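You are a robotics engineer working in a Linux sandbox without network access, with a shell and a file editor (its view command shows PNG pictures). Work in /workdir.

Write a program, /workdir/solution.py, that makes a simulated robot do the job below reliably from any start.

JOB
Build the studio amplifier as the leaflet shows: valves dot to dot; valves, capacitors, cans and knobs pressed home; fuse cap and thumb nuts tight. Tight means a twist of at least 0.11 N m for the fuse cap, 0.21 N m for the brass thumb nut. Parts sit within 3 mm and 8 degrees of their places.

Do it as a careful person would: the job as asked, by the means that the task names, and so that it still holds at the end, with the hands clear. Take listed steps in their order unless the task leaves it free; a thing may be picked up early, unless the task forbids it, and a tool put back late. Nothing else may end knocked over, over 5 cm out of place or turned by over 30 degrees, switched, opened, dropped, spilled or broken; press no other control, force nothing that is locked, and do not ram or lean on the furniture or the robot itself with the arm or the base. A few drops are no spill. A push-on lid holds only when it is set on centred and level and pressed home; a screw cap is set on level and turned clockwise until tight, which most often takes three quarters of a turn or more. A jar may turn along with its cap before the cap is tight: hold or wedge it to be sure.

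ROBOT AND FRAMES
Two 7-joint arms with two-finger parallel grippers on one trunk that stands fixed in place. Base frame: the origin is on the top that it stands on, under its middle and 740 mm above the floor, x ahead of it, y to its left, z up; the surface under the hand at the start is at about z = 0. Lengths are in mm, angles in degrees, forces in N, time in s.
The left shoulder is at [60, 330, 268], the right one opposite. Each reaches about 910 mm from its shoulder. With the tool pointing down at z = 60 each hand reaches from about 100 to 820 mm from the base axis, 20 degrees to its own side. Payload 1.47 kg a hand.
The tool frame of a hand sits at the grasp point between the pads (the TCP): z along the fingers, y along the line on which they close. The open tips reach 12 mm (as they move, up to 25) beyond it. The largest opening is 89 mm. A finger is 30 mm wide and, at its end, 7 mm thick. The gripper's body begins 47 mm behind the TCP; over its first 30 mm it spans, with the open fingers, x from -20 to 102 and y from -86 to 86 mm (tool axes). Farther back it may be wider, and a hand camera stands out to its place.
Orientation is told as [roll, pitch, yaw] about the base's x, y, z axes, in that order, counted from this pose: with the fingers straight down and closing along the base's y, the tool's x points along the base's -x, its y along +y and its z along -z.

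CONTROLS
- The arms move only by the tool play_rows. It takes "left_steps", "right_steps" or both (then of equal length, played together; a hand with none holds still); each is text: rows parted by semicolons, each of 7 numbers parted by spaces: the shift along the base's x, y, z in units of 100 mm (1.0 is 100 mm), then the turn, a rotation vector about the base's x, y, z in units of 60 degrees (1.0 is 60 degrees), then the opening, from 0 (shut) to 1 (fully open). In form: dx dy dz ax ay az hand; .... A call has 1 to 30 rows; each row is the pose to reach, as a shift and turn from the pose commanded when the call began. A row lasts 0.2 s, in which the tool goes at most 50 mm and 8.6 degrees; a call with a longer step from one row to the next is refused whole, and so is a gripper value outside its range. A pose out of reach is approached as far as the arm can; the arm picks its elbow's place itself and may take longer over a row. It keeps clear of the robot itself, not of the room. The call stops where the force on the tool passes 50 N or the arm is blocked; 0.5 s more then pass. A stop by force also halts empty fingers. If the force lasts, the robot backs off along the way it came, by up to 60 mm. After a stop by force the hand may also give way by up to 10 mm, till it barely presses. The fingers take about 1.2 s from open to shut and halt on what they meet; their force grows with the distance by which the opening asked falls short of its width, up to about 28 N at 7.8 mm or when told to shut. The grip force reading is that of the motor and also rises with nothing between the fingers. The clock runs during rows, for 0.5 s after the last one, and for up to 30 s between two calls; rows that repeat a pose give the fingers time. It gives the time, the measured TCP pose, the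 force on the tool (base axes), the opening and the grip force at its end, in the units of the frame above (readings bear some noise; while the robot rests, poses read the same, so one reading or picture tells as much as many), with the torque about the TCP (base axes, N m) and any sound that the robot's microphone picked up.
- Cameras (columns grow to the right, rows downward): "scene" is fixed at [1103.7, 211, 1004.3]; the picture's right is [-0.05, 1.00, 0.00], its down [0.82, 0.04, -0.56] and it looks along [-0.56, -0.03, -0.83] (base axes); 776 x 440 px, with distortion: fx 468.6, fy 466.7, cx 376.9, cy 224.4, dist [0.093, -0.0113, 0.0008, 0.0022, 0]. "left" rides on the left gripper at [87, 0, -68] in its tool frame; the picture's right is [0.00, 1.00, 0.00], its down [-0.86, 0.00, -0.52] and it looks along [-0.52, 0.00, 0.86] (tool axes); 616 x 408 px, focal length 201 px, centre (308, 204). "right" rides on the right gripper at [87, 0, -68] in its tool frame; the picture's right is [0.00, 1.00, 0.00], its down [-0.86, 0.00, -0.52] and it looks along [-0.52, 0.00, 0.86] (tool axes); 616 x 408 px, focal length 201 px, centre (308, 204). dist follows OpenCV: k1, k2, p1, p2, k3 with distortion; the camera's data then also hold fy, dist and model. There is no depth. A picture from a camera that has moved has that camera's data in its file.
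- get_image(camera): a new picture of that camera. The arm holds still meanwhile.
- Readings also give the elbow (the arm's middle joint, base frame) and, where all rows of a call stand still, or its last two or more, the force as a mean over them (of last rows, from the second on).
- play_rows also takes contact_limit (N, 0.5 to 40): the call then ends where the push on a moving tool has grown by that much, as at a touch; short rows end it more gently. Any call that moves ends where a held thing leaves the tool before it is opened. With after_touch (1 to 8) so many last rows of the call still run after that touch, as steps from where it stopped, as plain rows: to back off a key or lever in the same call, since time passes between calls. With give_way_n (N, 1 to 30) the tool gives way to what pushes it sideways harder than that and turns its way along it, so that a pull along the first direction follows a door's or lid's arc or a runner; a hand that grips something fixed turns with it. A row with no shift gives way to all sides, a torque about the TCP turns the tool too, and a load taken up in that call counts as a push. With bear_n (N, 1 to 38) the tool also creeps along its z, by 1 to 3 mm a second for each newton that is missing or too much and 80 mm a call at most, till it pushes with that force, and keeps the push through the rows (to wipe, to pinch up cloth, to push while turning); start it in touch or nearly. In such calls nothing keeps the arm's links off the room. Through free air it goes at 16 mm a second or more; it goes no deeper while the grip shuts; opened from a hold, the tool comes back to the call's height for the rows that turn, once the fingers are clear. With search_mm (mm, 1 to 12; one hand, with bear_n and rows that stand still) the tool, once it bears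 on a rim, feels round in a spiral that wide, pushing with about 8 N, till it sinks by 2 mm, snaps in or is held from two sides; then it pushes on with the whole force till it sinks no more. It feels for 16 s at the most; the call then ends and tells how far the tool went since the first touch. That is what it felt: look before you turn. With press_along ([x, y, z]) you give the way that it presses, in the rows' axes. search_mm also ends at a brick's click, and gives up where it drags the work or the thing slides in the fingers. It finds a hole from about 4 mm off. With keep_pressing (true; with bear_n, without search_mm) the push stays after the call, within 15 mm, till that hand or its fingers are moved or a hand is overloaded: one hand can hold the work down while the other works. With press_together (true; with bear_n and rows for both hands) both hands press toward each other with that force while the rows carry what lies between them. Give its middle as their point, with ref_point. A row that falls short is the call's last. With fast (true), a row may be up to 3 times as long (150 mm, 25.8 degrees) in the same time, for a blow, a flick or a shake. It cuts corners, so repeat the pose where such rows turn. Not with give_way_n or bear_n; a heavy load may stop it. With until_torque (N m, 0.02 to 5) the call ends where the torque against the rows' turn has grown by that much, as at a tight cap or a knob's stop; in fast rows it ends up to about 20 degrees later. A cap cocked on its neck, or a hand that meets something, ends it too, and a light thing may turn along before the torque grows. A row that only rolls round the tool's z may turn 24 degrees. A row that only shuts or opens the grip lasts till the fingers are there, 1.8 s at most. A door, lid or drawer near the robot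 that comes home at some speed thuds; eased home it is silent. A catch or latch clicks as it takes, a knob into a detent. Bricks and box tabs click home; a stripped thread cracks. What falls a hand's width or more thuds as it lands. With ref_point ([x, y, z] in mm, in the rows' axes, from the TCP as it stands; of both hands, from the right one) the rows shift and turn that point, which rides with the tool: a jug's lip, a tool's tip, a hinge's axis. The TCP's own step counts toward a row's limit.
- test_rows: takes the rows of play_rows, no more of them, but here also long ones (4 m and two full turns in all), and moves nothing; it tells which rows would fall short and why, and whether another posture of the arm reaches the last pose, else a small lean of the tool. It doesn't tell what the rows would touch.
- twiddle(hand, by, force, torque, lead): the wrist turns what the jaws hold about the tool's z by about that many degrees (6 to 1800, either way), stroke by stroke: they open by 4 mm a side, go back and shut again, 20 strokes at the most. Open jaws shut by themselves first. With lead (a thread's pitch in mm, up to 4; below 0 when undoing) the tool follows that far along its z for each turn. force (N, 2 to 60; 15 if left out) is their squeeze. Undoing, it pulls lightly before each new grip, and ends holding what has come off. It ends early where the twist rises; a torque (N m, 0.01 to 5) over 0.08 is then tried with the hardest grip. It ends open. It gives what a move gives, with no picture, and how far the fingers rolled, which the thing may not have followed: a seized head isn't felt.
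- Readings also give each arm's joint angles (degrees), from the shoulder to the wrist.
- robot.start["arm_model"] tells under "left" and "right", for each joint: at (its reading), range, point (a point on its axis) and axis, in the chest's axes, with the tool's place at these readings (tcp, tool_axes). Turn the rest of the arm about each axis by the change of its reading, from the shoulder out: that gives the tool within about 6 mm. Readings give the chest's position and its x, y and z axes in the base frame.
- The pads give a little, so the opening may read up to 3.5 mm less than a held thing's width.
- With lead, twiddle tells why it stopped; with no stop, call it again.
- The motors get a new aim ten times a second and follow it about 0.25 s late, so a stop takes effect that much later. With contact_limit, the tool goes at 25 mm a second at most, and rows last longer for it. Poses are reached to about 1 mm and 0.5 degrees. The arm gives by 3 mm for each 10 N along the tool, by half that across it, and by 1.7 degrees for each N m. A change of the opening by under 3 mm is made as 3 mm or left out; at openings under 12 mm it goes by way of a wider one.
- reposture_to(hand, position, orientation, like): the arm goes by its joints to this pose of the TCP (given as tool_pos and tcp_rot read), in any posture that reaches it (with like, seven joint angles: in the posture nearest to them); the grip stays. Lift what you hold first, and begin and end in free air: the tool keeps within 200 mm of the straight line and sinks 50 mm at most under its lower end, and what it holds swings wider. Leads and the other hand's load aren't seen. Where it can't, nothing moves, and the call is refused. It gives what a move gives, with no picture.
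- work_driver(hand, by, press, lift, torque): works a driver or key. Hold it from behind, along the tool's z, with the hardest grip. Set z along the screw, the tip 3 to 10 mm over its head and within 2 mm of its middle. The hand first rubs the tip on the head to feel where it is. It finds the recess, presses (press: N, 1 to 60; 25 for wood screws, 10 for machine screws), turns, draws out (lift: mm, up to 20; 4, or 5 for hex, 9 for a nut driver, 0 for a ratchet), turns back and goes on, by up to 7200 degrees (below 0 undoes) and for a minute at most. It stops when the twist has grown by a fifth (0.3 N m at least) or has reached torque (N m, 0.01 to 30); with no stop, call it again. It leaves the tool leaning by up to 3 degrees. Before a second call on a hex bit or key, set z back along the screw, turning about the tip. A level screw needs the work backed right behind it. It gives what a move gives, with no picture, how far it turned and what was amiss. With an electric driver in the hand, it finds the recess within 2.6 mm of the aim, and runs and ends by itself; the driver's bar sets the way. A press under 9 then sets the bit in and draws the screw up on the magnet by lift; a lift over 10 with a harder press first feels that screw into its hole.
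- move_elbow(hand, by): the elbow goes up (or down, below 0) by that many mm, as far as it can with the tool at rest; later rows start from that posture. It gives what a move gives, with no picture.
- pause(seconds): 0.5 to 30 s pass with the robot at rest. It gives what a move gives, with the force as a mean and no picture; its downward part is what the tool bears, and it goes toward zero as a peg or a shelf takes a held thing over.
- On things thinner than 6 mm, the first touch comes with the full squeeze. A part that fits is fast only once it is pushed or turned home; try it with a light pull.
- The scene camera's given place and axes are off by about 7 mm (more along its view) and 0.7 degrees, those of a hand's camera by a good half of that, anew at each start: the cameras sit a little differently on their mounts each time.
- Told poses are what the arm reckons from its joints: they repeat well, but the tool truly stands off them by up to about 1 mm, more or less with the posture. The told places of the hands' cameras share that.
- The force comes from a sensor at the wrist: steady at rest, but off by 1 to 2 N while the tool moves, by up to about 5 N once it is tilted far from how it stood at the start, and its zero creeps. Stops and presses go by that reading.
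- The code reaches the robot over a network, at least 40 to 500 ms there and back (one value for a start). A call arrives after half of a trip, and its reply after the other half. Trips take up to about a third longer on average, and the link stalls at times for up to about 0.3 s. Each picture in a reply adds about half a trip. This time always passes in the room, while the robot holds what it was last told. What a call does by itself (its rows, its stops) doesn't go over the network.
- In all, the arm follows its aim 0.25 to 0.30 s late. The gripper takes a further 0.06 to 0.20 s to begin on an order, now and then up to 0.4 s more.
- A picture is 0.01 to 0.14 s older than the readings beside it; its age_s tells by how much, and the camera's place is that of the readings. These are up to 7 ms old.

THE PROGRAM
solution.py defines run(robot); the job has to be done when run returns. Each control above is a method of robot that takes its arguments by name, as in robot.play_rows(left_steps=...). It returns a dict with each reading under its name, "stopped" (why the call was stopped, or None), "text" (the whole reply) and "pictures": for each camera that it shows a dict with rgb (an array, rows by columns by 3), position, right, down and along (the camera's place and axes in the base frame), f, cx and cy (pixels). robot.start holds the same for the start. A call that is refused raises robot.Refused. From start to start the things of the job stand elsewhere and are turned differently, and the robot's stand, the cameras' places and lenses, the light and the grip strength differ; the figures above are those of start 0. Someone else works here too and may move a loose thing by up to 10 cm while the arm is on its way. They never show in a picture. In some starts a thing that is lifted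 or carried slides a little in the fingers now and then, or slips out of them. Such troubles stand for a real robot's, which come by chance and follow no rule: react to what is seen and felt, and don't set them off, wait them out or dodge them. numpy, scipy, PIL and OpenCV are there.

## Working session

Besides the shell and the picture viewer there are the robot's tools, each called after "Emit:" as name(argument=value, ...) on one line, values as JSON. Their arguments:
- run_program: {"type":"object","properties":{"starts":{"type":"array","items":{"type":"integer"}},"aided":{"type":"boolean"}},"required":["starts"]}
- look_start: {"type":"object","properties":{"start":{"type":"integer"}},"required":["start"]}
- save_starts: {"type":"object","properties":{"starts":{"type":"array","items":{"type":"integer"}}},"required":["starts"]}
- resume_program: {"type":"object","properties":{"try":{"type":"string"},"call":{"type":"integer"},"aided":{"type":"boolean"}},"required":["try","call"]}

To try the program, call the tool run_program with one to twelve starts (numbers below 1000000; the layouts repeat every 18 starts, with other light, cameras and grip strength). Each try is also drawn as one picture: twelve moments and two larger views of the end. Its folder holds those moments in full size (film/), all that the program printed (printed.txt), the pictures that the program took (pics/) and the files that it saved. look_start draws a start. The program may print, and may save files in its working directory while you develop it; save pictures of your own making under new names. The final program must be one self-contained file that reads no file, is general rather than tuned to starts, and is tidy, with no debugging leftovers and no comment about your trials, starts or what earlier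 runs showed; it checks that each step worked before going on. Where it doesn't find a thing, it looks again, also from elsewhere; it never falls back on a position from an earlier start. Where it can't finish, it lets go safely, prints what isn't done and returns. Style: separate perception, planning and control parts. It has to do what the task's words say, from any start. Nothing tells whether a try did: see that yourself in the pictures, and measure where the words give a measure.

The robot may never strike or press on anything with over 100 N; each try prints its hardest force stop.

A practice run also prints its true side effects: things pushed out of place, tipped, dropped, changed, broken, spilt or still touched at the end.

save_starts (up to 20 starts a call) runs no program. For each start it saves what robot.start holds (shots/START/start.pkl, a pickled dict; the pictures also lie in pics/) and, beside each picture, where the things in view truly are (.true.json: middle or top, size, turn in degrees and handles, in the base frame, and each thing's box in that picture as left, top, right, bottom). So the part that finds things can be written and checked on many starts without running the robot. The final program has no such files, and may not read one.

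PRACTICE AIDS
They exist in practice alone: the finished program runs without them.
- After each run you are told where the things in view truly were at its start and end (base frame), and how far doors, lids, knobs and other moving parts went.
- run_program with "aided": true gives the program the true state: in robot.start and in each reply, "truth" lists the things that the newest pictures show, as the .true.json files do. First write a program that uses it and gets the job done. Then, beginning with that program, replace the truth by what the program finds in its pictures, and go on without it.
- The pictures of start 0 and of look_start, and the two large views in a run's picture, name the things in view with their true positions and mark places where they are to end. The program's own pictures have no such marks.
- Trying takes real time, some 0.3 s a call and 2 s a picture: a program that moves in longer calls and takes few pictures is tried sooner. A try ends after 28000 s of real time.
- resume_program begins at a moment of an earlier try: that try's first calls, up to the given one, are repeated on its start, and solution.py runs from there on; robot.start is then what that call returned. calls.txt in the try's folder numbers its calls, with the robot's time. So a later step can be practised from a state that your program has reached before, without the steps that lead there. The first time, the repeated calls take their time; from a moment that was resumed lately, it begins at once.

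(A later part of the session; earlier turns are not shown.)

```bash
cd /workdir && cat src/65_grasps*
```

```text
# ======================================================================================================================
# Planning: grasps and places
# ======================================================================================================================

SPINS = np.arange(0, 360, 10)
ANY_WAY, EITHER_WAY, ONE_WAY = tuple(SPINS), (0, 180), (0,)
STANDOFF, SHOVE_GAP = 85.0, 5.0


@dataclass
class Handling:
    """How a kind of part is held and put in. Clear, strands, seat and home are heights of its foot over the bench."""
    hold: float              # the height on the part at which the pads take it
    inset: float             # how far the fingertips reach past that point
    lean: int                # how far the tool may lean while it puts the part in
    turns: tuple             # the ways round in which it fits
    clear: float             # nothing of its socket is higher than this
    strands: float           # where it stops if it misses the socket
    seat: float              # how far the hand takes it down
    home: float              # where it ends
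    snaps: bool = False      # whether it has to be pressed home
    torque: float = 0.0      # the twist (N m) to which it is screwed down
    thread: int = 0          # about how far it turns on its way from seat to home
    totter: int = 0          # how far it may be tilted when it is let go and still come to stand


HANDLING = {KNOB: Handling(12, 8, 30, ONE_WAY, 66, 66, 53, 53, snaps=True, totter=20),
            FUSE: Handling(32, 7, 30, ANY_WAY, 77, 77, 57, 52),
            CAP: Handling(17, 9, 30, ANY_WAY, 90, 77, 73, 68, torque=0.2, thread=1080, totter=20),
            CAPACITOR: Handling(68, 16, 0, EITHER_WAY, 50, 50, 37, 37, snaps=True),
            DRIVER: Handling(57, 16, 0, ONE_WAY, 59, 50, 36, 36, snaps=True),
            CAN: Handling(56, 16, 20, EITHER_WAY, 116, 59, 50, 50, snaps=True),
            OUTPUT: Handling(79, 19, 0, ONE_WAY, 50, 50, 36, 36, snaps=True),
            RECTIFIER: Handling(75, 17, 0, ONE_WAY, 50, 50, 36, 36, snaps=True),
            GUARD: Handling(13, 7.5, 20, EITHER_WAY, 170, 164, 153, 150),
            NUT: Handling(11, 6, 20, ANY_WAY, 183, 183, 177.5, 171, torque=0.32, thread=2100, totter=10)}


@dataclass
class Place:
    """Where a part is to be put, in the frame of a fixture, with heights of its foot as in Handling."""
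    fixture: Fixture
    at: tuple
    turns: tuple
    clear: float
    strands: float
    seat: float
    axes: np.ndarray = field(default_factory=lambda: np.eye(3))

    def pose(self, height, angle=0):
        return self.fixture.pose @ pose_of((*self.at, height), turn(Z, angle) @ self.axes)

    def beside(self, shift):
        return replace(self, at=self.at + (shift @ self.fixture.pose[:3, :3])[:2])

    def tilted(self, axes, rise):
        return replace(self, axes=axes, clear=self.clear + rise, strands=self.strands + rise, seat=self.seat + rise)

    def takes(self, height):
        """Whether a part whose foot is at this height has found its way in."""
        return self.seat == self.strands or height < max(self.seat + 2.5, (self.seat + self.strands) / 2)


def socket_for(kind, at, bench):
    handling = HANDLING[kind]
    return Place(bench.chassis, at, handling.turns, handling.clear, handling.strands, handling.seat)


@dataclass
class Grasp:
    side: str
    grip: np.ndarray         # the tool's pose in the part's frame
    opening: float
    place: Place
    cost: float


@dataclass
class Shove:
    side: str
    start: np.ndarray        # the poses of the shut fingers
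    end: np.ndarray


def grip_on(kind, spin, pitch=0, retreat=0.0):
    if kind is KNOB:
        spin = (spin // 45 + 0.5) * 45                               # the pads lie on two of its eight flats
    handling, axes = HANDLING[kind], tool_axes(spin, pitch)
    return pose_of(handling.hold * Z - (fingertip(kind.width) - handling.inset + retreat) * axes[:, 2], axes)


@lru_cache(maxsize=None)
def spare_grips(kind):
    """The grips that can lift a round part at all, with the fingers pointing toward its +x: their poses, the part's
    size between the pads, and how poor a hold each gives."""
    heights, step, found = np.arange(0.5, kind.height), np.clip(kind.radius // 4, 2, 5), []
    radii, skin = kind.radius_at(heights), np.concatenate([solid.skin(12) for solid in kind.solids])
    shifts = np.arange(0, kind.height / 2 + 16, step)
    shifts = np.r_[-shifts[:0:-1], shifts]
    for pitch, roll in [*product(range(0, 181, 10), (0, 180)), (90, 90), (90, -90)]:
        axes, endwise = tool_axes(0, pitch) @ turn(Z, roll), roll % 180 != 0
        for aside, ahead in product(shifts, shifts + 2):
            tips = pose_of(kind.height / 2 * Z + axes @ (aside, 0, ahead), axes)
            x, _, z = unplace(tips, heights[:, None] * Z).T
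            widest = np.max(radii, where=(abs(x) < 16) & (z < 1), initial=0)
            pinched = (abs(x) < 13.5) & (z < -1.4) & (z > -33) & (radii > max(widest - 1, 0))
            if pinched.sum() < (4 if kind.height < 40 else 8):
                continue
            span = kind.height if endwise else 2 * widest + 0.8
            grip = tips @ pose_of(-fingertip(span) * Z)
            if clearance(HAND_SOLIDS, unplace(grip, skin)).min() > 4:
                cost = (1.5 * max(0, 10 - pinched.sum()) + max(0, 8 + z[pinched].min()) + abs(x[pinched].mean()) / 3
                        + abs(heights[pinched].mean() - HANDLING[kind].hold) / 6 + endwise * kind.height / 8)
                found.append((grip, round(span), cost))
    return [np.array(column) for column in zip(*found)]


def backed(tools, distance):
    """Tool poses moved as nearly upward as they can go without the pads touching what lies between them."""
    tools = np.array(tools)
    closing = tools[..., :3, 1]
    tools[..., :3, 3] += distance * unit(Z - closing[..., 2:] * closing)
    return tools


def tightness(linkage, tools, width, slack, solids):
    """How tight it is to come down to each tool pose and move the fingers there; infinite where it can't be done."""
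    tips = np.concatenate([solid.skin(15) for solid in finger_solids(width + slack)[:2]])
    fine = clearance(solids, tips @ tools[:, :3, :3].transpose(0, 2, 1) + tools[:, None, :3, 3], 3).min(axis=1) >= 1.2
    if fine.any():
        joints, reached = linkage.posture_for(np.concatenate([tools[fine], backed(tools[fine], STANDOFF)]))
        fine[fine] = reached.reshape(2, -1).all(axis=0) & (linkage.forearm_clearance(joints[:fine.sum()], solids) > 5)
    room = np.full(len(tools), 10.0)
    for opening, rise in [(width, 0), *product([width + slack], (0, 9, 35, 65))]:
        if fine.any():
            found = hand_clearance(backed(tools[fine], rise), opening, solids)
            room[fine] = np.minimum(room[fine], found if rise else 10)
            fine[fine] = found >= (2.5 if rise else 1.2)
    return np.where(fine, (10 - room) ** 2 / 6, np.inf)


def turning(starts, ends):
    """A small cost for each turn of the hand from one pose to another."""
    return abs(wrap(bearing(ends[..., :3, 1].T) - bearing(starts[..., :3, 1].T))).T / 120


def slant_cost(up):
    """What speaks against a tool with the vertical along this direction of its frame: pads that are not level with
    each other, or fingers that lie too flat."""
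    roll = abs(up[..., 1])
    return np.where((up[..., 2] < -0.3) & (roll < 0.52), 30 * roll, np.inf)


def picking_costs(part, linkage, solids, pitch, slack):
    """Grips from all sides of a part, as deep as the ground allows, and how hard it is to take it by each."""
    kind, slant = part.kind, np.radians(pitch)
    cost = slant_cost(np.array([part.pose[2] @ grip_on(kind, spin, pitch) for spin in SPINS]))
    if kind is GUARD:
        cost[SPINS % 180 != 0] = np.inf
    elif kind.marked_on("side"):
        cost += 6 * ramp(abs(wrap(SPINS - 90)), 20, 70) ** 2         # keeps the dot in the camera's sight
    usable = np.isfinite(cost)
    for retreat in np.arange(0, HANDLING[kind].inset + 7.5 * abs(np.sin(slant)) - 3.5 * abs(np.cos(slant)), 2.0):
        grips = np.array([grip_on(kind, spin, pitch, retreat) for spin in SPINS])
        total = cost + retreat / 8
        if usable.any():
            total[usable] += tightness(linkage, part.pose @ grips[usable], kind.width, slack, solids)
        if np.isfinite(total).any() or not usable.any():
            break
    return grips, total


def plan_grasp(part, spot, lean, linkages, solids):
    """The easiest of the usual grasps by which a part can be taken and put in a place, or None.
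    The linkages are given by side, the preferred arm first."""
    best = None
    choices = [(8 * rank + abs(pitch) / 3 + (14 - slack) / 2, side, pitch, slack)
               for (rank, side), pitch, slack in product(enumerate(linkages), range(-lean, lean + 1, 10), (14, 7))]
    for prior, side, pitch, slack in sorted(choices):
        if best and prior >= best.cost:
            break
        grips, cost = picking_costs(part, linkages[side], solids, pitch, slack)
        cost[part.tried(side, grips)] = np.inf
        if prior + cost.min() + 1 < (best.cost if best else np.inf):
            seats = spot.pose(spot.seat) @ grips
            ends = (np.arange(len(SPINS))[:, None] + np.array(spot.turns) // 10) % len(SPINS)
            seat_cost, needed = np.full(len(SPINS), np.inf), np.unique(ends[np.isfinite(cost)])
            seat_cost[needed] = tightness(linkages[side], seats[needed], part.kind.width, 9, solids)
            total = prior + cost + (seat_cost[ends] + turning((part.pose @ grips)[:, None], seats[ends])).min(axis=1)
            if total.min() < (best.cost if best else np.inf):
                best = Grasp(side, grips[total.argmin()], part.kind.width + slack, spot, total.min())
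    return best


def releases(kind, rest):
    """For each spare grip, how to let the part go on level ground so that it comes to rest tilted by this much
    (0 is upright, 90 lying): its tilt as it is let go, the height of its foot then, and what speaks against that."""
    grips, totter, options = spare_grips(kind)[0], HANDLING[kind].totter, []
    skin = np.concatenate([solid.skin(4) for solid in kind.solids])
    corners = np.concatenate([solid.skin(400) for solid in finger_solids(kind.width) + HAND_SOLIDS])
    margins = np.where(corners[:, 2] < -40, 5, 1.7)
    for tilt in rest + np.arange(0, totter * (rest < 180) + 1, 10):
        up = turn(Y, tilt)[2]
        rise, ups = -(skin @ up).min(), up @ grips[:, :3, :3]
        drop = np.maximum(0, (margins - ups @ corners.T).max(axis=1) - grips[:, :3, 3] @ up - rise)
        cost = (tilt - rest) / 5 + 2 * drop + slant_cost(ups) + (angle_between(ups, -Z) / 25) ** 2
        options.append([np.full(len(grips), tilt), rise + drop, np.where(drop <= 6 * (totter > 0), cost, np.inf)])
    options = np.array(options)
    return options[options[:, 2].argmin(axis=0), :, np.arange(len(grips))].T


def plan_regrasp(part, rest, places, linkages, solids):
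    """An easy grasp of any sort by which a round part can be brought to rest in one of the places, or None."""
    grips, spans, holds = spare_grips(part.kind)
    tilts, rises, letting_go = releases(part.kind, rest)
    spins = np.array([pose_of(axes=turn(Z, spin)) for spin in SPINS])
    ups = np.einsum("si,nij->snj", (part.pose @ spins)[:, 2, :3], grips[:, :3, :3])
    priors = holds + letting_go + slant_cost(ups) + (angle_between(ups, -Z) / 25) ** 2
    order = np.argsort(priors, axis=None)[:np.isfinite(priors).sum()]

    @lru_cache(maxsize=None)
    def best_place(side, index):
        spots = [spot.tilted(turn(Y, tilts[index]), rises[index]) for spot in places]
        ways = [(rank, spot.pose(spot.seat, angle) @ grips[index]) for rank, spot in enumerate(spots) for angle in spot.turns[::3]]
        ranks, seats = (np.array(column) for column in zip(*ways))
        cost = tightness(linkages[side], seats, spans[index], 9, solids) + ranks / len(places)
        return cost.min(), spots[ranks[cost.argmin()]]

    best = None
    for chunk in np.array_split(order, len(order) // 400 + 1):
        if not places or not len(chunk) or best and priors.flat[chunk[0]] + 6 > best.cost:
            break
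        spin, index = np.unravel_index(chunk, priors.shape)
        turned = spins[spin] @ grips[index]
        for (rank, side), slack, span in product(enumerate(linkages), (14, 7), np.unique(spans[index])):
            group = np.flatnonzero((spans[index] == span) & ~part.tried(side, turned))
            cost = priors.flat[chunk[group]] + 8 * rank + (14 - slack) / 2
            if not len(group) or span + slack > FULL_OPENING or best and cost[0] + 6 > best.cost:
                continue
            cost += tightness(linkages[side], part.pose @ turned[group], span, slack, solids)
            for total, i in sorted(zip(cost, group))[:3]:
                if total < (best.cost - 2 if best else np.inf):
                    seat_cost, spot = best_place(side, index[i])
                    if total + seat_cost < (best.cost if best else np.inf):
                        spot = spot.tilted(spot.axes @ spins[spin[i], :3, :3].T, 0)
                        best = Grasp(side, turned[i], span + slack, spot, total + seat_cost)
    return best


def room_beside(kind, pose, solids):
    """How much room there would be beside a part that rests at this pose."""
    points = np.concatenate([solid.placed(pose).skin(14) for solid in kind.solids])
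    return clearance([solid for solid in solids if solid.top > points[:, 2].min() + 3], points, 80).min()


def standing_places(part, bench, shoulder):
    """Free places on its tray where a part can be stood upright: holes for a capacitor's two pins, else flat spots."""
    kind, tray, solids = part.kind, bench.tray_of(part.kind), bench.solids(without=part)
    flats = [at for at in product([0] if kind is GUARD else range(-72, 73, 36), range(-108, 109, 36))
             if all(norm(np.subtract(at, hole)) > 24 for hole in tray.holes)]
    spots, seat = (tray.holes, TRAY_TOP - kind.sunk) if kind is CAPACITOR else (flats, TRAY_TOP)
    places = [Place(tray, at, EITHER_WAY if kind is GUARD else ANY_WAY, TRAY_TOP, TRAY_TOP, seat) for at in spots]

    def awkwardness(spot):
        crowding = max(0, 60 - room_beside(kind, spot.pose(TRAY_TOP), solids))
        return np.inf if crowding > 46 else 4 * crowding + abs(norm(spot.pose(0)[:2, 3] - shoulder[:2]) - 450)

    costs = [awkwardness(spot) for spot in places]
    return [places[i] for i in np.argsort(costs)[:7] if np.isfinite(costs[i])]


def lying_places(part, bench, linkage):
    """Clear places on or between the fixtures where a part can be laid down so that it is easy to stand up."""
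    kind, tray, solids = part.kind, bench.trays[VALVE_TRAY], bench.obstacles(without=part)
    feet, yaws = np.hsplit(np.array(list(product(range(-90, 800, 20), range(-200, 200, 20), [0], range(0, 360, 45)))), [3])
    axes = place(tray.pose, feet[:, None] + np.linspace(0, kind.height, 5)[:, None] * spokes(yaws))
    edges = (axes[:, :, None] + 22 * spokes(np.arange(0, 360, 45))).reshape(len(feet), -1, 3)
    levels = bench.ground(edges)
    usable = (np.ptp(levels, axis=1) == 0) & (levels[:, 0] < PLATE) & (bench.outside(axes).max(axis=1) < -5)
    usable[usable] = clearance(solids, edges[usable] + (levels[usable, :, None] + kind.radius + 5) * Z).min(axis=1) > kind.radius
    grip, chosen = grip_on(kind, 0, 50, HANDLING[kind].inset + 16 - kind.radius), []
    for i in sorted(np.flatnonzero(usable), key=lambda i: norm(axes[i, 2] - part.middle)):
        spot = Place(tray, tuple(feet[i, :2]), tuple(yaws[i]), *[levels[i, 0]] * 3)
        if len(chosen) < 40 and all(spot.turns != other.turns or norm(np.subtract(spot.at, other.at)) > 50 for other in chosen):
            tool = spot.tilted(turn(Y, 90), kind.radius).pose(spot.seat + kind.radius, *spot.turns) @ grip
            if tightness(linkage, tool[None], kind.width, 14, solids)[0] < 8:
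                chosen.append(spot)
    return chosen


def plan_move(part, socket, bench, linkages):
    """The grasp that takes a part to its socket, or else to a place from which that is easier; None if there is none."""
    solids, side = bench.obstacles(without=part), next(iter(linkages))
    grasp = part.upright and plan_grasp(part, socket, HANDLING[part.kind].lean, linkages, solids)
    if grasp:
        return grasp
    stands = standing_places(part, bench, SHOULDERS[side])
    if part.kind is GUARD:
        return next(filter(None, (plan_grasp(part, spot, 30, linkages, solids) for spot in stands)), None)
    return (plan_regrasp(part, 0, stands, linkages, solids)
            or plan_regrasp(part, 90, lying_places(part, bench, linkages[side]), linkages, solids)
            or part.axis[2] < -0.7 and plan_regrasp(part, 180, stands, linkages, solids) or None)


def shifts_to_room(part, bench, solids):
    """Level shifts, as direction and distance, by which a part can slide to where a hand has more room; the best first."""
    skin = np.concatenate([solid.skin(8) for solid in part.solids])
    walls = [solid for solid in solids if solid.top > skin[:, 2].min() + 3]
    angles, distances = np.arange(0, 360, 15), np.arange(0, 241, 8)
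    ways = spokes(angles + bearing(part.axis))
    shifts = ways[:, None] * distances[:, None]
    middles, touching = part.middle + shifts, min(clearance(walls, skin).min(), 0)
    free = ((clearance(walls, shifts[:, :, None] + skin, 1).min(axis=2) > touching - 1.5)
            & (bench.outside(middles) < max(30, bench.outside(part.middle)))
            & ((bench.ground(middles + 12 * ways[:, None]) == PLATE) == (bench.ground(part.middle) == PLATE)))
    heights, needs = np.array([(0, part.kind.radius + 18), (30, 45), (75, 60), (115, 70)]).T
    room = np.minimum((clearance(walls, middles[:, :, None] + heights[:, None] * Z, 80) - needs).min(axis=2), 0)
    aslant = 6 * np.sin(np.radians(2 * angles[:, None])) ** 2 * (abs(part.axis[2]) < 0.7)
    gain = np.where(np.logical_and.accumulate(free, axis=1), room - room[0, 0] - distances / 25 - aslant, 0)
    return [(ways[i], distances[gain[i].argmax()]) for i in np.argsort(-gain.max(axis=1)) if gain[i].max() > 2]


def plan_shove(part, bench, linkages):
    """How shut fingers can push a part that no grasp reaches to where there is more room, or None."""
    solids, fingers = bench.obstacles(without=part), np.concatenate([solid.skin(7) for solid in finger_solids(0)[:4]])
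    leans = [(0, 0), *product((20, 40), range(0, 360, 45))]
    for way, distance in shifts_to_room(part, bench, solids):
        starts, priors = [], []
        for heading, (lean, toward), aside, rise in product(range(0, 360, 90), leans, (0, -0.5, 0.5), (-0.4, 0.3)):
            axes = turn(spokes(toward), lean) @ tool_axes(bearing(way) + heading)
            tips = part.middle + aside * part.kind.radius * np.cross(Z, way) - fingertip(0) * axes[:, 2]
            tips[2] = part.middle[2] + rise * part.kind.radius - (fingers @ axes[2]).min()
            gaps = clearance(part.solids, tips + fingers @ axes.T - np.arange(0, 120, 2)[:, None, None] * way).min(axis=1)
            starts.append(pose_of(tips - 2 * np.argmax(gaps > SHOVE_GAP - 1) * way, axes))
            priors.append(lean / 10 + 6 * abs(aside) + 3 * rise + 2 * (heading % 180 == 0))
        for side, linkage in linkages.items():
            cost = priors + tightness(linkage, np.array(starts), 0, 0, [*solids, *part.solids])
            for i in np.argsort(cost)[:min(40, np.isfinite(cost).sum())]:
                end = shifted(starts[i], (distance + SHOVE_GAP) * way)
                if np.isfinite(tightness(linkage, np.array(glide(starts[i], end, 12, 8)), 0, 0, solids)).all():
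                    return Shove(side, starts[i], end)
    return None


def plan_turn(linkage, tool, load, spot, solids):
    """Which way round to put a held part in a place, or None if no way leaves room for the hand."""
    seats = np.array([spot.pose(spot.seat + 2, angle) @ inverse(load.pose) for angle in spot.turns])
    cost = tightness(linkage, seats, load.span, 7, solids) + turning(tool, seats)
    return spot.turns[int(cost.argmin())] if np.isfinite(cost.min()) else None


def turning_room(linkage, joints, tool, centre, way, opening, solids):
    """How far a hand can turn about the vertical through a point: anticlockwise for way 1, clockwise for -1."""
    angles = way * np.arange(10, 301, 10)
    tools = np.array([swung(tool, turn(Z, angle), centre) for angle in angles])
    rolled = -linkage.roll * way * joints[6] + abs(angles)
    free = linkage.posture_for(tools)[1] & (rolled < 155) & (hand_clearance(backed(tools, 4), opening, solids) > 4)
    return 10 * int(np.argmin(np.append(free, False)))


def nearest_side(point):
    return min(SHOULDERS, key=lambda side: norm(SHOULDERS[side] - point))


def rest_pose(side):
    outward = np.sign(SHOULDERS[side][1])
    return pose_of((470, outward * 620, 420), tool_axes(-outward * 30))


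def showing_poses(side, roll):
    """Poses high over the bench in which a hand points what it holds toward the other arm's side."""
    toward = -90 * np.sign(SHOULDERS[side][1])
    return [spun(pose_of((x, -toward * 0.7, 450), tool_axes(toward * share, 55)), roll)
            for x, share in product((470, 540, 400), (1, 0.8))]


def facing_poses(part):
    """Poses from which a hand's camera sees the foot and the upper side of a part that the other hand shows."""
    return [camera_on(place(part.pose, 8 * Z), distance, angle, elevation, 90 - elevation - 12)
            for distance, elevation, angle in product((135, 160), (0, 10), fanned(bearing(part.axis), 12, 1))]
```

```bash
cd /workdir && cat src/70_control* src/75_scout*
```

```text
# ======================================================================================================================
# Control: the hands
# ======================================================================================================================

TRAVEL_HEIGHT, RESTING_HEIGHT = 230.0, 400.0
SIDE_GIVE = 0.2              # mm by which a hand is steered for each newton that pushes it sideways
SPLAY = 0.19                 # mm by which a hand moves away from its shoulder for each newton that it bears


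class Setback(Exception):
    """A step did not go as planned; looking again and retrying may mend it."""


class Impasse(Setback):
    """A step did not go as planned, and retrying would only do harm."""


class Hand:
    """One arm with its gripper and camera. Rows are reckoned from the pose that was last measured."""

    def __init__(self, robot, side):
        self.robot, self.side = robot, side
        self.linkage = Linkage(robot.start["arm_model"][side], np.array(robot.start["chest position"]))
        self.mount = Mount()
        self.reading = robot.start
        self.order = min(1.0, self.opening / FULL_OPENING)
        self.load = None         # the part in the fingers, in the tool's frame
        self.taken = None        # the load as it was taken, or as it came to rest after it slid
        self.snapped = False     # whether the load has been heard to snap home
        self.idle_twist = 0.0    # what the wrist reads while the load hangs free

    def value(self, name):
        return np.array(self.reading[f"{self.side}_{name}"], float)

    @property
    def pose(self):
        axes = Rotation.from_euler("xyz", self.value("tcp_rot"), degrees=True).as_matrix() @ FINGERS_DOWN
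        return pose_of(self.value("tool_pos"), axes)

    @property
    def joints(self):
        return self.value("joint angles")

    @property
    def opening(self):
        return float(self.value("width"))

    @property
    def twist(self):
        """The torque on the tool about the vertical."""
        return self.value("wrist_torque")[2] - self.idle_twist

    @property
    def held(self):
        return replace(self.load, pose=self.pose @ self.load.pose)

    @property
    def foot_height(self):
        """The height of the load's foot, at its higher end if it is askew."""
        pose = self.held.pose
        return pose[2, 3] + abs(pose[2, 0]) * self.load.kind.solids[0].half[0]

    @property
    def cargo(self):
        return self.load.solids if self.load else []

    @property
    def solids(self):
        """The room that the arm takes up."""
        points = self.linkage.forward(self.joints[None])[1][0]
        links = [Solid.rod(points[1], points[3], 60), Solid.rod(points[3], points[5], 55)]
        return links + [solid.placed(self.pose) for solid in HAND_SOLIDS + finger_solids(self.opening) + self.cargo]

    @property
    def resting(self):
        return self.off(rest_pose(self.side)) < 20

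    def holds(self, kind):
        return 0.6 * kind.width < self.opening < kind.width + 3.5

    def off(self, goal):
        return pose_gap(self.pose, goal)

    def call(self, control, **arguments):
        try:
            reply = getattr(self.robot, control)(**arguments)
        except self.robot.Refused as refusal:
            raise Setback(f"the robot refused a move: {refusal}") from None
        self.reading = {**self.reading, **reply}
        return reply

    def play(self, poses, opening=None, **options):
        """Plays the poses as rows, in as many calls as it takes; returns the last reply."""
        if opening is not None:
            self.order = float(np.clip(opening / FULL_OPENING, 0, 1))
        origin, poses = self.pose, list(poses)
        while True:
            rows = []
            for pose in poses[:30]:
                twist = rotation_vector(pose[:3, :3] @ origin[:3, :3].T)
                if norm(twist) > 152:
                    break
                rows.append([*(pose[:3, 3] - origin[:3, 3]) / 100, *twist / 60, self.order])
            text = ";".join(" ".join(f"{number:.5f}" for number in row) for row in rows)
            reply = self.call("play_rows", **{f"{self.side}_steps": text}, **options)
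            self.snapped |= "heard: snap" in reply["text"]
            if self.load and "left the tool" in reply["text"]:
                self.grip(0)
            if self.load and not self.holds(self.load.kind):
                raise Setback(f"the {self.load.kind.name} slipped out of the fingers")
            origin, poses = poses[len(rows) - 1], poses[len(rows):]
            if reply["stopped"] or not poses:
                return reply

    def line(self, goal, stride=30):
        if self.play(glide(self.pose, goal, stride, 8))["stopped"]:
            raise Setback("the hand was stopped on its way")

    def settle(self, goal, within=0.3):
        for _ in range(2):
            if self.off(goal) > within:
                self.line(goal)

    def touch(self, goal, force, stride=3):
        """Moves toward a pose till something pushes back with this force; tells whether something did."""
        return bool(self.play(glide(self.pose, goal, stride, 8), contact_limit=force)["stopped"])

    def tare(self):
        self.idle_twist = self.value("wrist_torque")[2]

    def search(self, force, reach):
        """Bears down and feels round for a way in; tells whether there was one."""
        return bool(self.play([self.pose] * 3, bear_n=force, press_along=[0, 0, -1], search_mm=reach)["stopped"])

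    def nestle(self, force):
        """Bears down, giving way to whatever guides the load."""
        self.play([self.pose] * 8, bear_n=force, press_along=[0, 0, -1], give_way_n=2)

    def push(self, force, axes):
        """Bears straight down with this force, steering so that the arm's own give puts no side load on the work."""
        felt, outward = self.value("contact_force"), unit((self.pose[:3, 3] - SHOULDERS[self.side]) * (1, 1, 0))
        aside = SIDE_GIVE * felt * (1, 1, 0) - SPLAY * (force - felt[2]) * outward
        self.play([pose_of(self.pose[:3, 3] + aside, axes)] * 4, bear_n=force, press_along=[0, 0, -1])

    def roll(self, centre, angle, step=20, **options):
        """Turns about the vertical through a point; tells whether something stopped it."""
        tool = self.pose
        if angle_between(tool[:3, 2], -Z) > 1.5 or norm((tool[:3, 3] - centre)[:2]) > 4:
            step = min(step, 8)
        angles = np.linspace(0, angle, int(np.ceil(abs(angle) / step)) + 1)[1:]
        return len(angles) > 0 and bool(self.play([swung(tool, turn(Z, a), centre) for a in angles], **options)["stopped"])

    def withdraw(self, distance=STANDOFF):
        self.line(backed(self.pose, distance), 20)

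    def grip(self, opening):
        self.play([self.pose], opening)

    def take(self, load):
        """Shuts the fingers on a part, given in the tool's frame; tells whether they have it."""
        self.grip(0)
        if self.holds(load.kind):
            self.load, self.taken, self.snapped = load, load.pose, False
        return self.load is not None

    def reorient(self, angle):
        """Takes note that the load is turned by this much about its axis from what was thought."""
        self.load.pose, self.taken, self.load.oriented = spun(self.load.pose, angle), spun(self.taken, angle), True

    def release(self, slack=9):
        self.load = None
        self.grip(self.opening + slack)

    def sweep(self, legs, opening=None):
        """Runs quickly through the legs of a planned path, resting at its corners."""
        rows = [pose for leg in legs for pose in [*leg[1:-1:2], leg[-1], leg[-1]]]
        if rows and self.play(rows, opening, fast=True)["stopped"]:
            raise Setback("the hand was stopped on its way")

    def reposture(self, goal):
        """Goes to a pose in free air in the posture with the elbow up; tells whether the arm found a way."""
        orientation = Rotation.from_matrix(goal[:3, :3] @ FINGERS_DOWN).as_euler("xyz", degrees=True)
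        try:
            self.call("reposture_to", hand=self.side, position=goal[:3, 3].tolist(), orientation=orientation.tolist(),
                      like=self.linkage.posture_for([goal])[0][0].tolist())
        except Setback:
            return False
        return True

    def path_to(self, goal, solids, opening=None, lowest=0.0):
        width = max(self.opening, opening or 0)
        return plan_path(self.linkage, self.joints, self.pose, goal, width, solids, self.cargo, lowest)

    def unwind(self, goal, solids):
        """Goes up, and by its joints to a pose high over a goal."""
        outward = np.sign(SHOULDERS[self.side][1]) * Y
        start = shifted(self.pose, 40 * outward * (self.pose[:3, 3] @ outward < -100))
        top, high = (lifted(self.linkage, pose, RESTING_HEIGHT) for pose in (start, goal))
        legs = self.path_to(top, solids)
        if legs is None:
            self.touch(top, 8, stride=5)
        else:
            self.sweep(legs)
        if self.pose[2, 3] > RESTING_HEIGHT - 80 and not self.reposture(high) and self.reposture(rest_pose(self.side)):
            self.reposture(high)

    def travel(self, goal, solids, opening, lowest):
        """Goes round or over the solids to a pose in free air, changing the arm's posture on the way if need be."""
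        for again in (False, True):
            legs = self.path_to(goal, solids, opening, lowest)
            if again or legs is None or abs(self.joints[2]) > 35:
                self.unwind(goal, solids)
                legs = self.path_to(goal, solids, opening, lowest)
            if legs is None:
                raise Setback("there is no clear way for the hand")
            self.sweep(legs, opening)
            if self.off(goal) < 8 and (again or abs(self.joints[2]) < 65):
                return
        raise Setback("the arm falls short")

    def view(self, picture=None):
        picture = picture or self.call("get_image", camera=self.side)["pictures"][self.side]
        blind = [solid.placed(self.pose) for solid in finger_solids(self.opening) + HAND_SOLIDS[:2]]
        return View(picture, self.mount, blind)


class Arms:
    """The two hands, kept clear of the things on the bench and of each other."""

    def __init__(self, robot, bench):
        self.hands, self.bench = {side: Hand(robot, side) for side in SHOULDERS}, bench

    def other(self, hand):
        return next(other for other in self.hands.values() if other is not hand)

    def obstacles(self, hand):
        return self.bench.obstacles() + self.other(hand).solids

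    def use(self, side):
        """A hand, once the other one is out of its way."""
        self.park(self.other(self.hands[side]))
        return self.hands[side]

    def park(self, hand):
        if not hand.resting:
            hand.travel(rest_pose(hand.side), self.obstacles(hand), None, RESTING_HEIGHT)

    def go(self, hand, goal, opening=None):
        """Takes a hand to a pose: straight there if that is nearly above or below it, else high over the bench."""
        hop = pose_gap(shifted(hand.pose, (goal[2, 3] - hand.pose[2, 3]) * Z), goal) < 25
        hand.travel(goal, self.obstacles(hand), opening, RESTING_HEIGHT if hand.resting else 0 if hop else TRAVEL_HEIGHT)

    def look(self, hand, tools, floor=0.0):
        """A view from the first of these poses that the hand can get to above this floor, or None."""
        solids = [*self.obstacles(hand), Solid.box((-200, -900, -50), (1200, 900, floor))]
        opening = hand.opening if hand.load else FULL_OPENING
        tool = first_free(hand.linkage, tools, opening, solids, load=hand.cargo)
        if tool is None:
            return None
        try:
            self.go(hand, tool, None if hand.load else opening)
        except Setback:
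            if hand.load:
                raise
            return None
        view = hand.view()
        view.blind += hand.held.solids if hand.load else []
        return view


# ======================================================================================================================
# Control: looking
# ======================================================================================================================

TALLEST_LOOSE = 140.0


class Scout:
    """Takes the hands' cameras to where there is something to see, and keeps the bench up to date."""

    def __init__(self, arms, bench):
        self.arms, self.bench = arms, bench
        self.album = []          # the views of the survey, each with its hand and that hand's pose

    def look_round(self, hand, centre, distance, spread=0 * X):
        """Views of a place from all round."""
        away, views = bearing(centre - SHOULDERS[hand.side]), []
        for heading, aside, further in (40, 0, 0), (110, 1, 40), (180, 0, -20), (250, -1, 40), (320, 0, 0):
            view = self.arms.look(hand, overviews(centre + aside * spread, away + heading, distance + further), TALLEST_LOOSE)
            if view:
                views.append(view)
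                if len(self.bench.trays) < len(STOCK):
                    self.album.append((view, hand, hand.pose))
        return views

    def look_again(self):
        """The views of the survey, taken anew."""
        views = []
        for earlier, hand, pose in self.album:
            view = self.arms.look(self.arms.use(hand.side), [pose], TALLEST_LOOSE)
            if view:
                view.earlier = earlier
                views.append(view)
        return views

    def survey(self, pictures):
        """Finds the chassis, the trays and the parts, and learns how the hands' cameras sit."""
        bench, scene = self.bench, View(pictures["scene"], Mount())
        guess = spot_chassis([scene, *(hand.view(pictures[side]) for side, hand in self.arms.hands.items())])
        sides = ["right", "left"]
        for side in sides * 2:
            hand = self.arms.use(side)
            views = self.locate_chassis(hand, guess, calibrate=True)
            guess = bench.chassis.pose
            hand.mount.white, scene.mount.white = white_of(bench.chassis, views), white_of(bench.chassis, [scene])
            for model, poses in spot_trays([*views, scene], bench.solids()).items():
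                if model not in bench.trays and nearest_side(poses[0][:3, 3]) == side:
                    self.survey_tray(hand, model, poses, views)
            if len(bench.trays) == len(STOCK) and side == sides[-1]:
                return
        raise Setback("the trays are not to be seen")

    def locate_chassis(self, hand, guess, calibrate=False):
        """Finds the chassis near a guess, or else anywhere ahead; returns the views that show it."""
        for ahead in ((450, 0), (450, 250), (450, -250), (650, 0)):
            pose = pose_of((*ahead, 0)) if guess is None else guess
            views = self.look_round(hand, place(pose, PLATE * Z), 300, 50 * pose[:3, 0])
            if guess is not None and len(views) > 2:
                error = hand.mount.error
                fit = fit_fixture(CHASSIS.at(guess), views, [], 10, calibrate)
                if fit.support > 0.45:
                    self.bench.chassis = self.bench.chassis or CHASSIS.at(fit.pose)
                    self.bench.chassis.pose = fit.pose
                    return views
                hand.mount.error = error
            guess = spot_chassis(views)
        raise Setback("the chassis is not to be seen")

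    def survey_tray(self, hand, model, guesses, views):
        bench = self.bench
        views = views + self.look_round(hand, place(guesses[0], TRAY_TOP * Z), 330)
        bench.trays[model] = fit_tray(model, guesses, views, bench.solids())

        def beside_chassis(points):
            level = bench.ground(points)
            return np.where(level < PLATE, level, -100)

        for part in find_parts(STOCK[model], views, bench.solids(), bench.trays[model].pose[:3, 3], 300, beside_chassis):
            bench.add(part)

    def take_stock(self, near=()):
        """Makes sure of the doubtful parts, and looks for the missing ones: at the given places, then further out."""
        bench = self.bench
        for part in [part for part in bench.loose if not part.examined and (part.score < 0.22 or not part.upright)]:
            self.examine(part)
        middles = [bench.tray_of(kind).pose[:3, 3] for kind in bench.missing[:1]] + [bench.chassis.pose[:3, 3]]
        for centre in [*near, *middles, *(middle + 220 * out for middle in middles for out in spokes([0, 90, 180, 270]))]:
            if not bench.missing:
                return
            centre = centre * (1, 1, 0)
            views = self.look_round(self.arms.use(nearest_side(centre)), centre + TRAY_TOP * Z, 300)
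            for part in find_parts(3 * bench.missing, views, bench.solids(), centre, 220, bench.ground) if views else []:
                if part.kind in bench.missing:
                    bench.add(part)
                    self.examine(part)

    def examine(self, part):
        """Looks at a loose part closely from three sides, and strikes it off if it is not there."""
        kind, solids = part.kind, self.bench.solids(without=part)
        point = place(part.pose, (30 if kind.marked_on("side") and part.upright else kind.height / 2) * Z)
        views = []
        for side in sorted(SHOULDERS, key=lambda side: side != nearest_side(self.bench.tray_of(kind).pose[:3, 3])):
            if len(views) < 2 and 200 < norm((SHOULDERS[side] - point)[:2]) < 950:
                hand, away = self.arms.use(side), bearing(point - SHOULDERS[side])
                shots = (self.arms.look(hand, close_ups(point, away + heading, solids), TALLEST_LOOSE) for heading in (-115, 0, 115))
                views += [view for view in shots if view]
        seen = fit_part(part, views, solids, 3) if views else part
        if seen.score < kind.shows:
            self.bench.loose.remove(part)
            return False
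        part.pose, part.score, part.examined = seen.pose, seen.score, True
        if views and part.upright and kind.marked_on("side", "top"):
            angle = read_mark(part, views, solids)
            part.pose, part.oriented = spun(part.pose, angle or 0), angle is not None
        return True

    def confirm(self, part, view):
        """Brings a loose part up to date from a view; False if the view does not show it there."""
        kind, solids = part.kind, self.bench.solids(without=part)
        seen = fit_part(part, [view], solids, 2.5 if part.upright else 1)
        if seen.score < kind.shows * (0.6 if part.examined else 1):
            return False
        if part.upright and kind.marked_on("side", "top"):
            angle = read_mark(seen, [view], solids, 40 if kind.keyed and part.oriented else 180)
            if angle is not None and (abs(angle) > 14 or not part.oriented):
                seen.pose, part.oriented = spun(seen.pose, angle), True
        part.pose = seen.pose
        return True

    def check_load(self, hand, view):
        """Brings the held part up to date from a view of its own hand."""
        load, solids = hand.load, self.bench.solids()
        pads = place(hand.pose, (fingertip(hand.opening) - 8) * Z)
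        seen, slid = fit_held(Part(load.kind, hand.pose @ hand.taken), hand.pose, pads, view, solids)
        if seen.score < 0.6 * load.kind.shows:
            return False
        load.pose = inverse(hand.pose) @ seen.pose
        if slid:
            hand.taken = load.pose
        if load.kind.marked_on("side", "top"):
            angle = read_mark(seen, [view], solids, 25 if load.oriented else 180)
            if angle is not None and (abs(angle) > 7 or not load.oriented):
                hand.reorient(angle)
            elif angle is not None and load.kind.keyed:
                load.pose = spun(load.pose, angle / 2)
        return True

    def read_pointer(self, hand, knob):
        """By how much a knob between a hand's open fingers is turned from the pose given for it."""
        view, solids = hand.view(), self.bench.solids()
        return read_mark(fit_part(knob, [view], solids, 2), [view], solids, 60) or 0

    def line_up(self, hand, fixture, doubt, sidestep=0):
        """Sees the held part and the fixture below it, stepping aside to look past a large part.
        False if the fixture does not show where it was."""
        tool, views = hand.pose, [hand.view()]
        self.check_load(hand, views[0])
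        views[0].blind += hand.held.solids
        if sidestep:
            views += filter(None, [self.arms.look(hand, [shifted(tool, way * sidestep * tool[:3, 1])]) for way in (1, -1)])
            self.arms.go(hand, tool)
        fit = fit_fixture(fixture, views, self.bench.solids(), doubt)
        found = fit.support > 0.35 and fit.count > 60
        if found:
            fixture.pose = fit.pose
        return found

    def read_key(self, hand):
        """Shows the held part to the other hand's camera, side after side, till it is known which way round it is."""
        arms, other = self.arms, self.arms.other(hand)
        for roll in (0, 100, -100):
            tool = first_free(hand.linkage, showing_poses(hand.side, roll), hand.opening, arms.obstacles(hand), load=hand.cargo)
            if tool is not None:
                arms.go(hand, tool)
                view = arms.look(other, facing_poses(hand.held))
                arms.park(other)
                angle = read_mark(hand.held, [view], []) if view else None
                if angle is not None:
                    return hand.reorient(angle)
```

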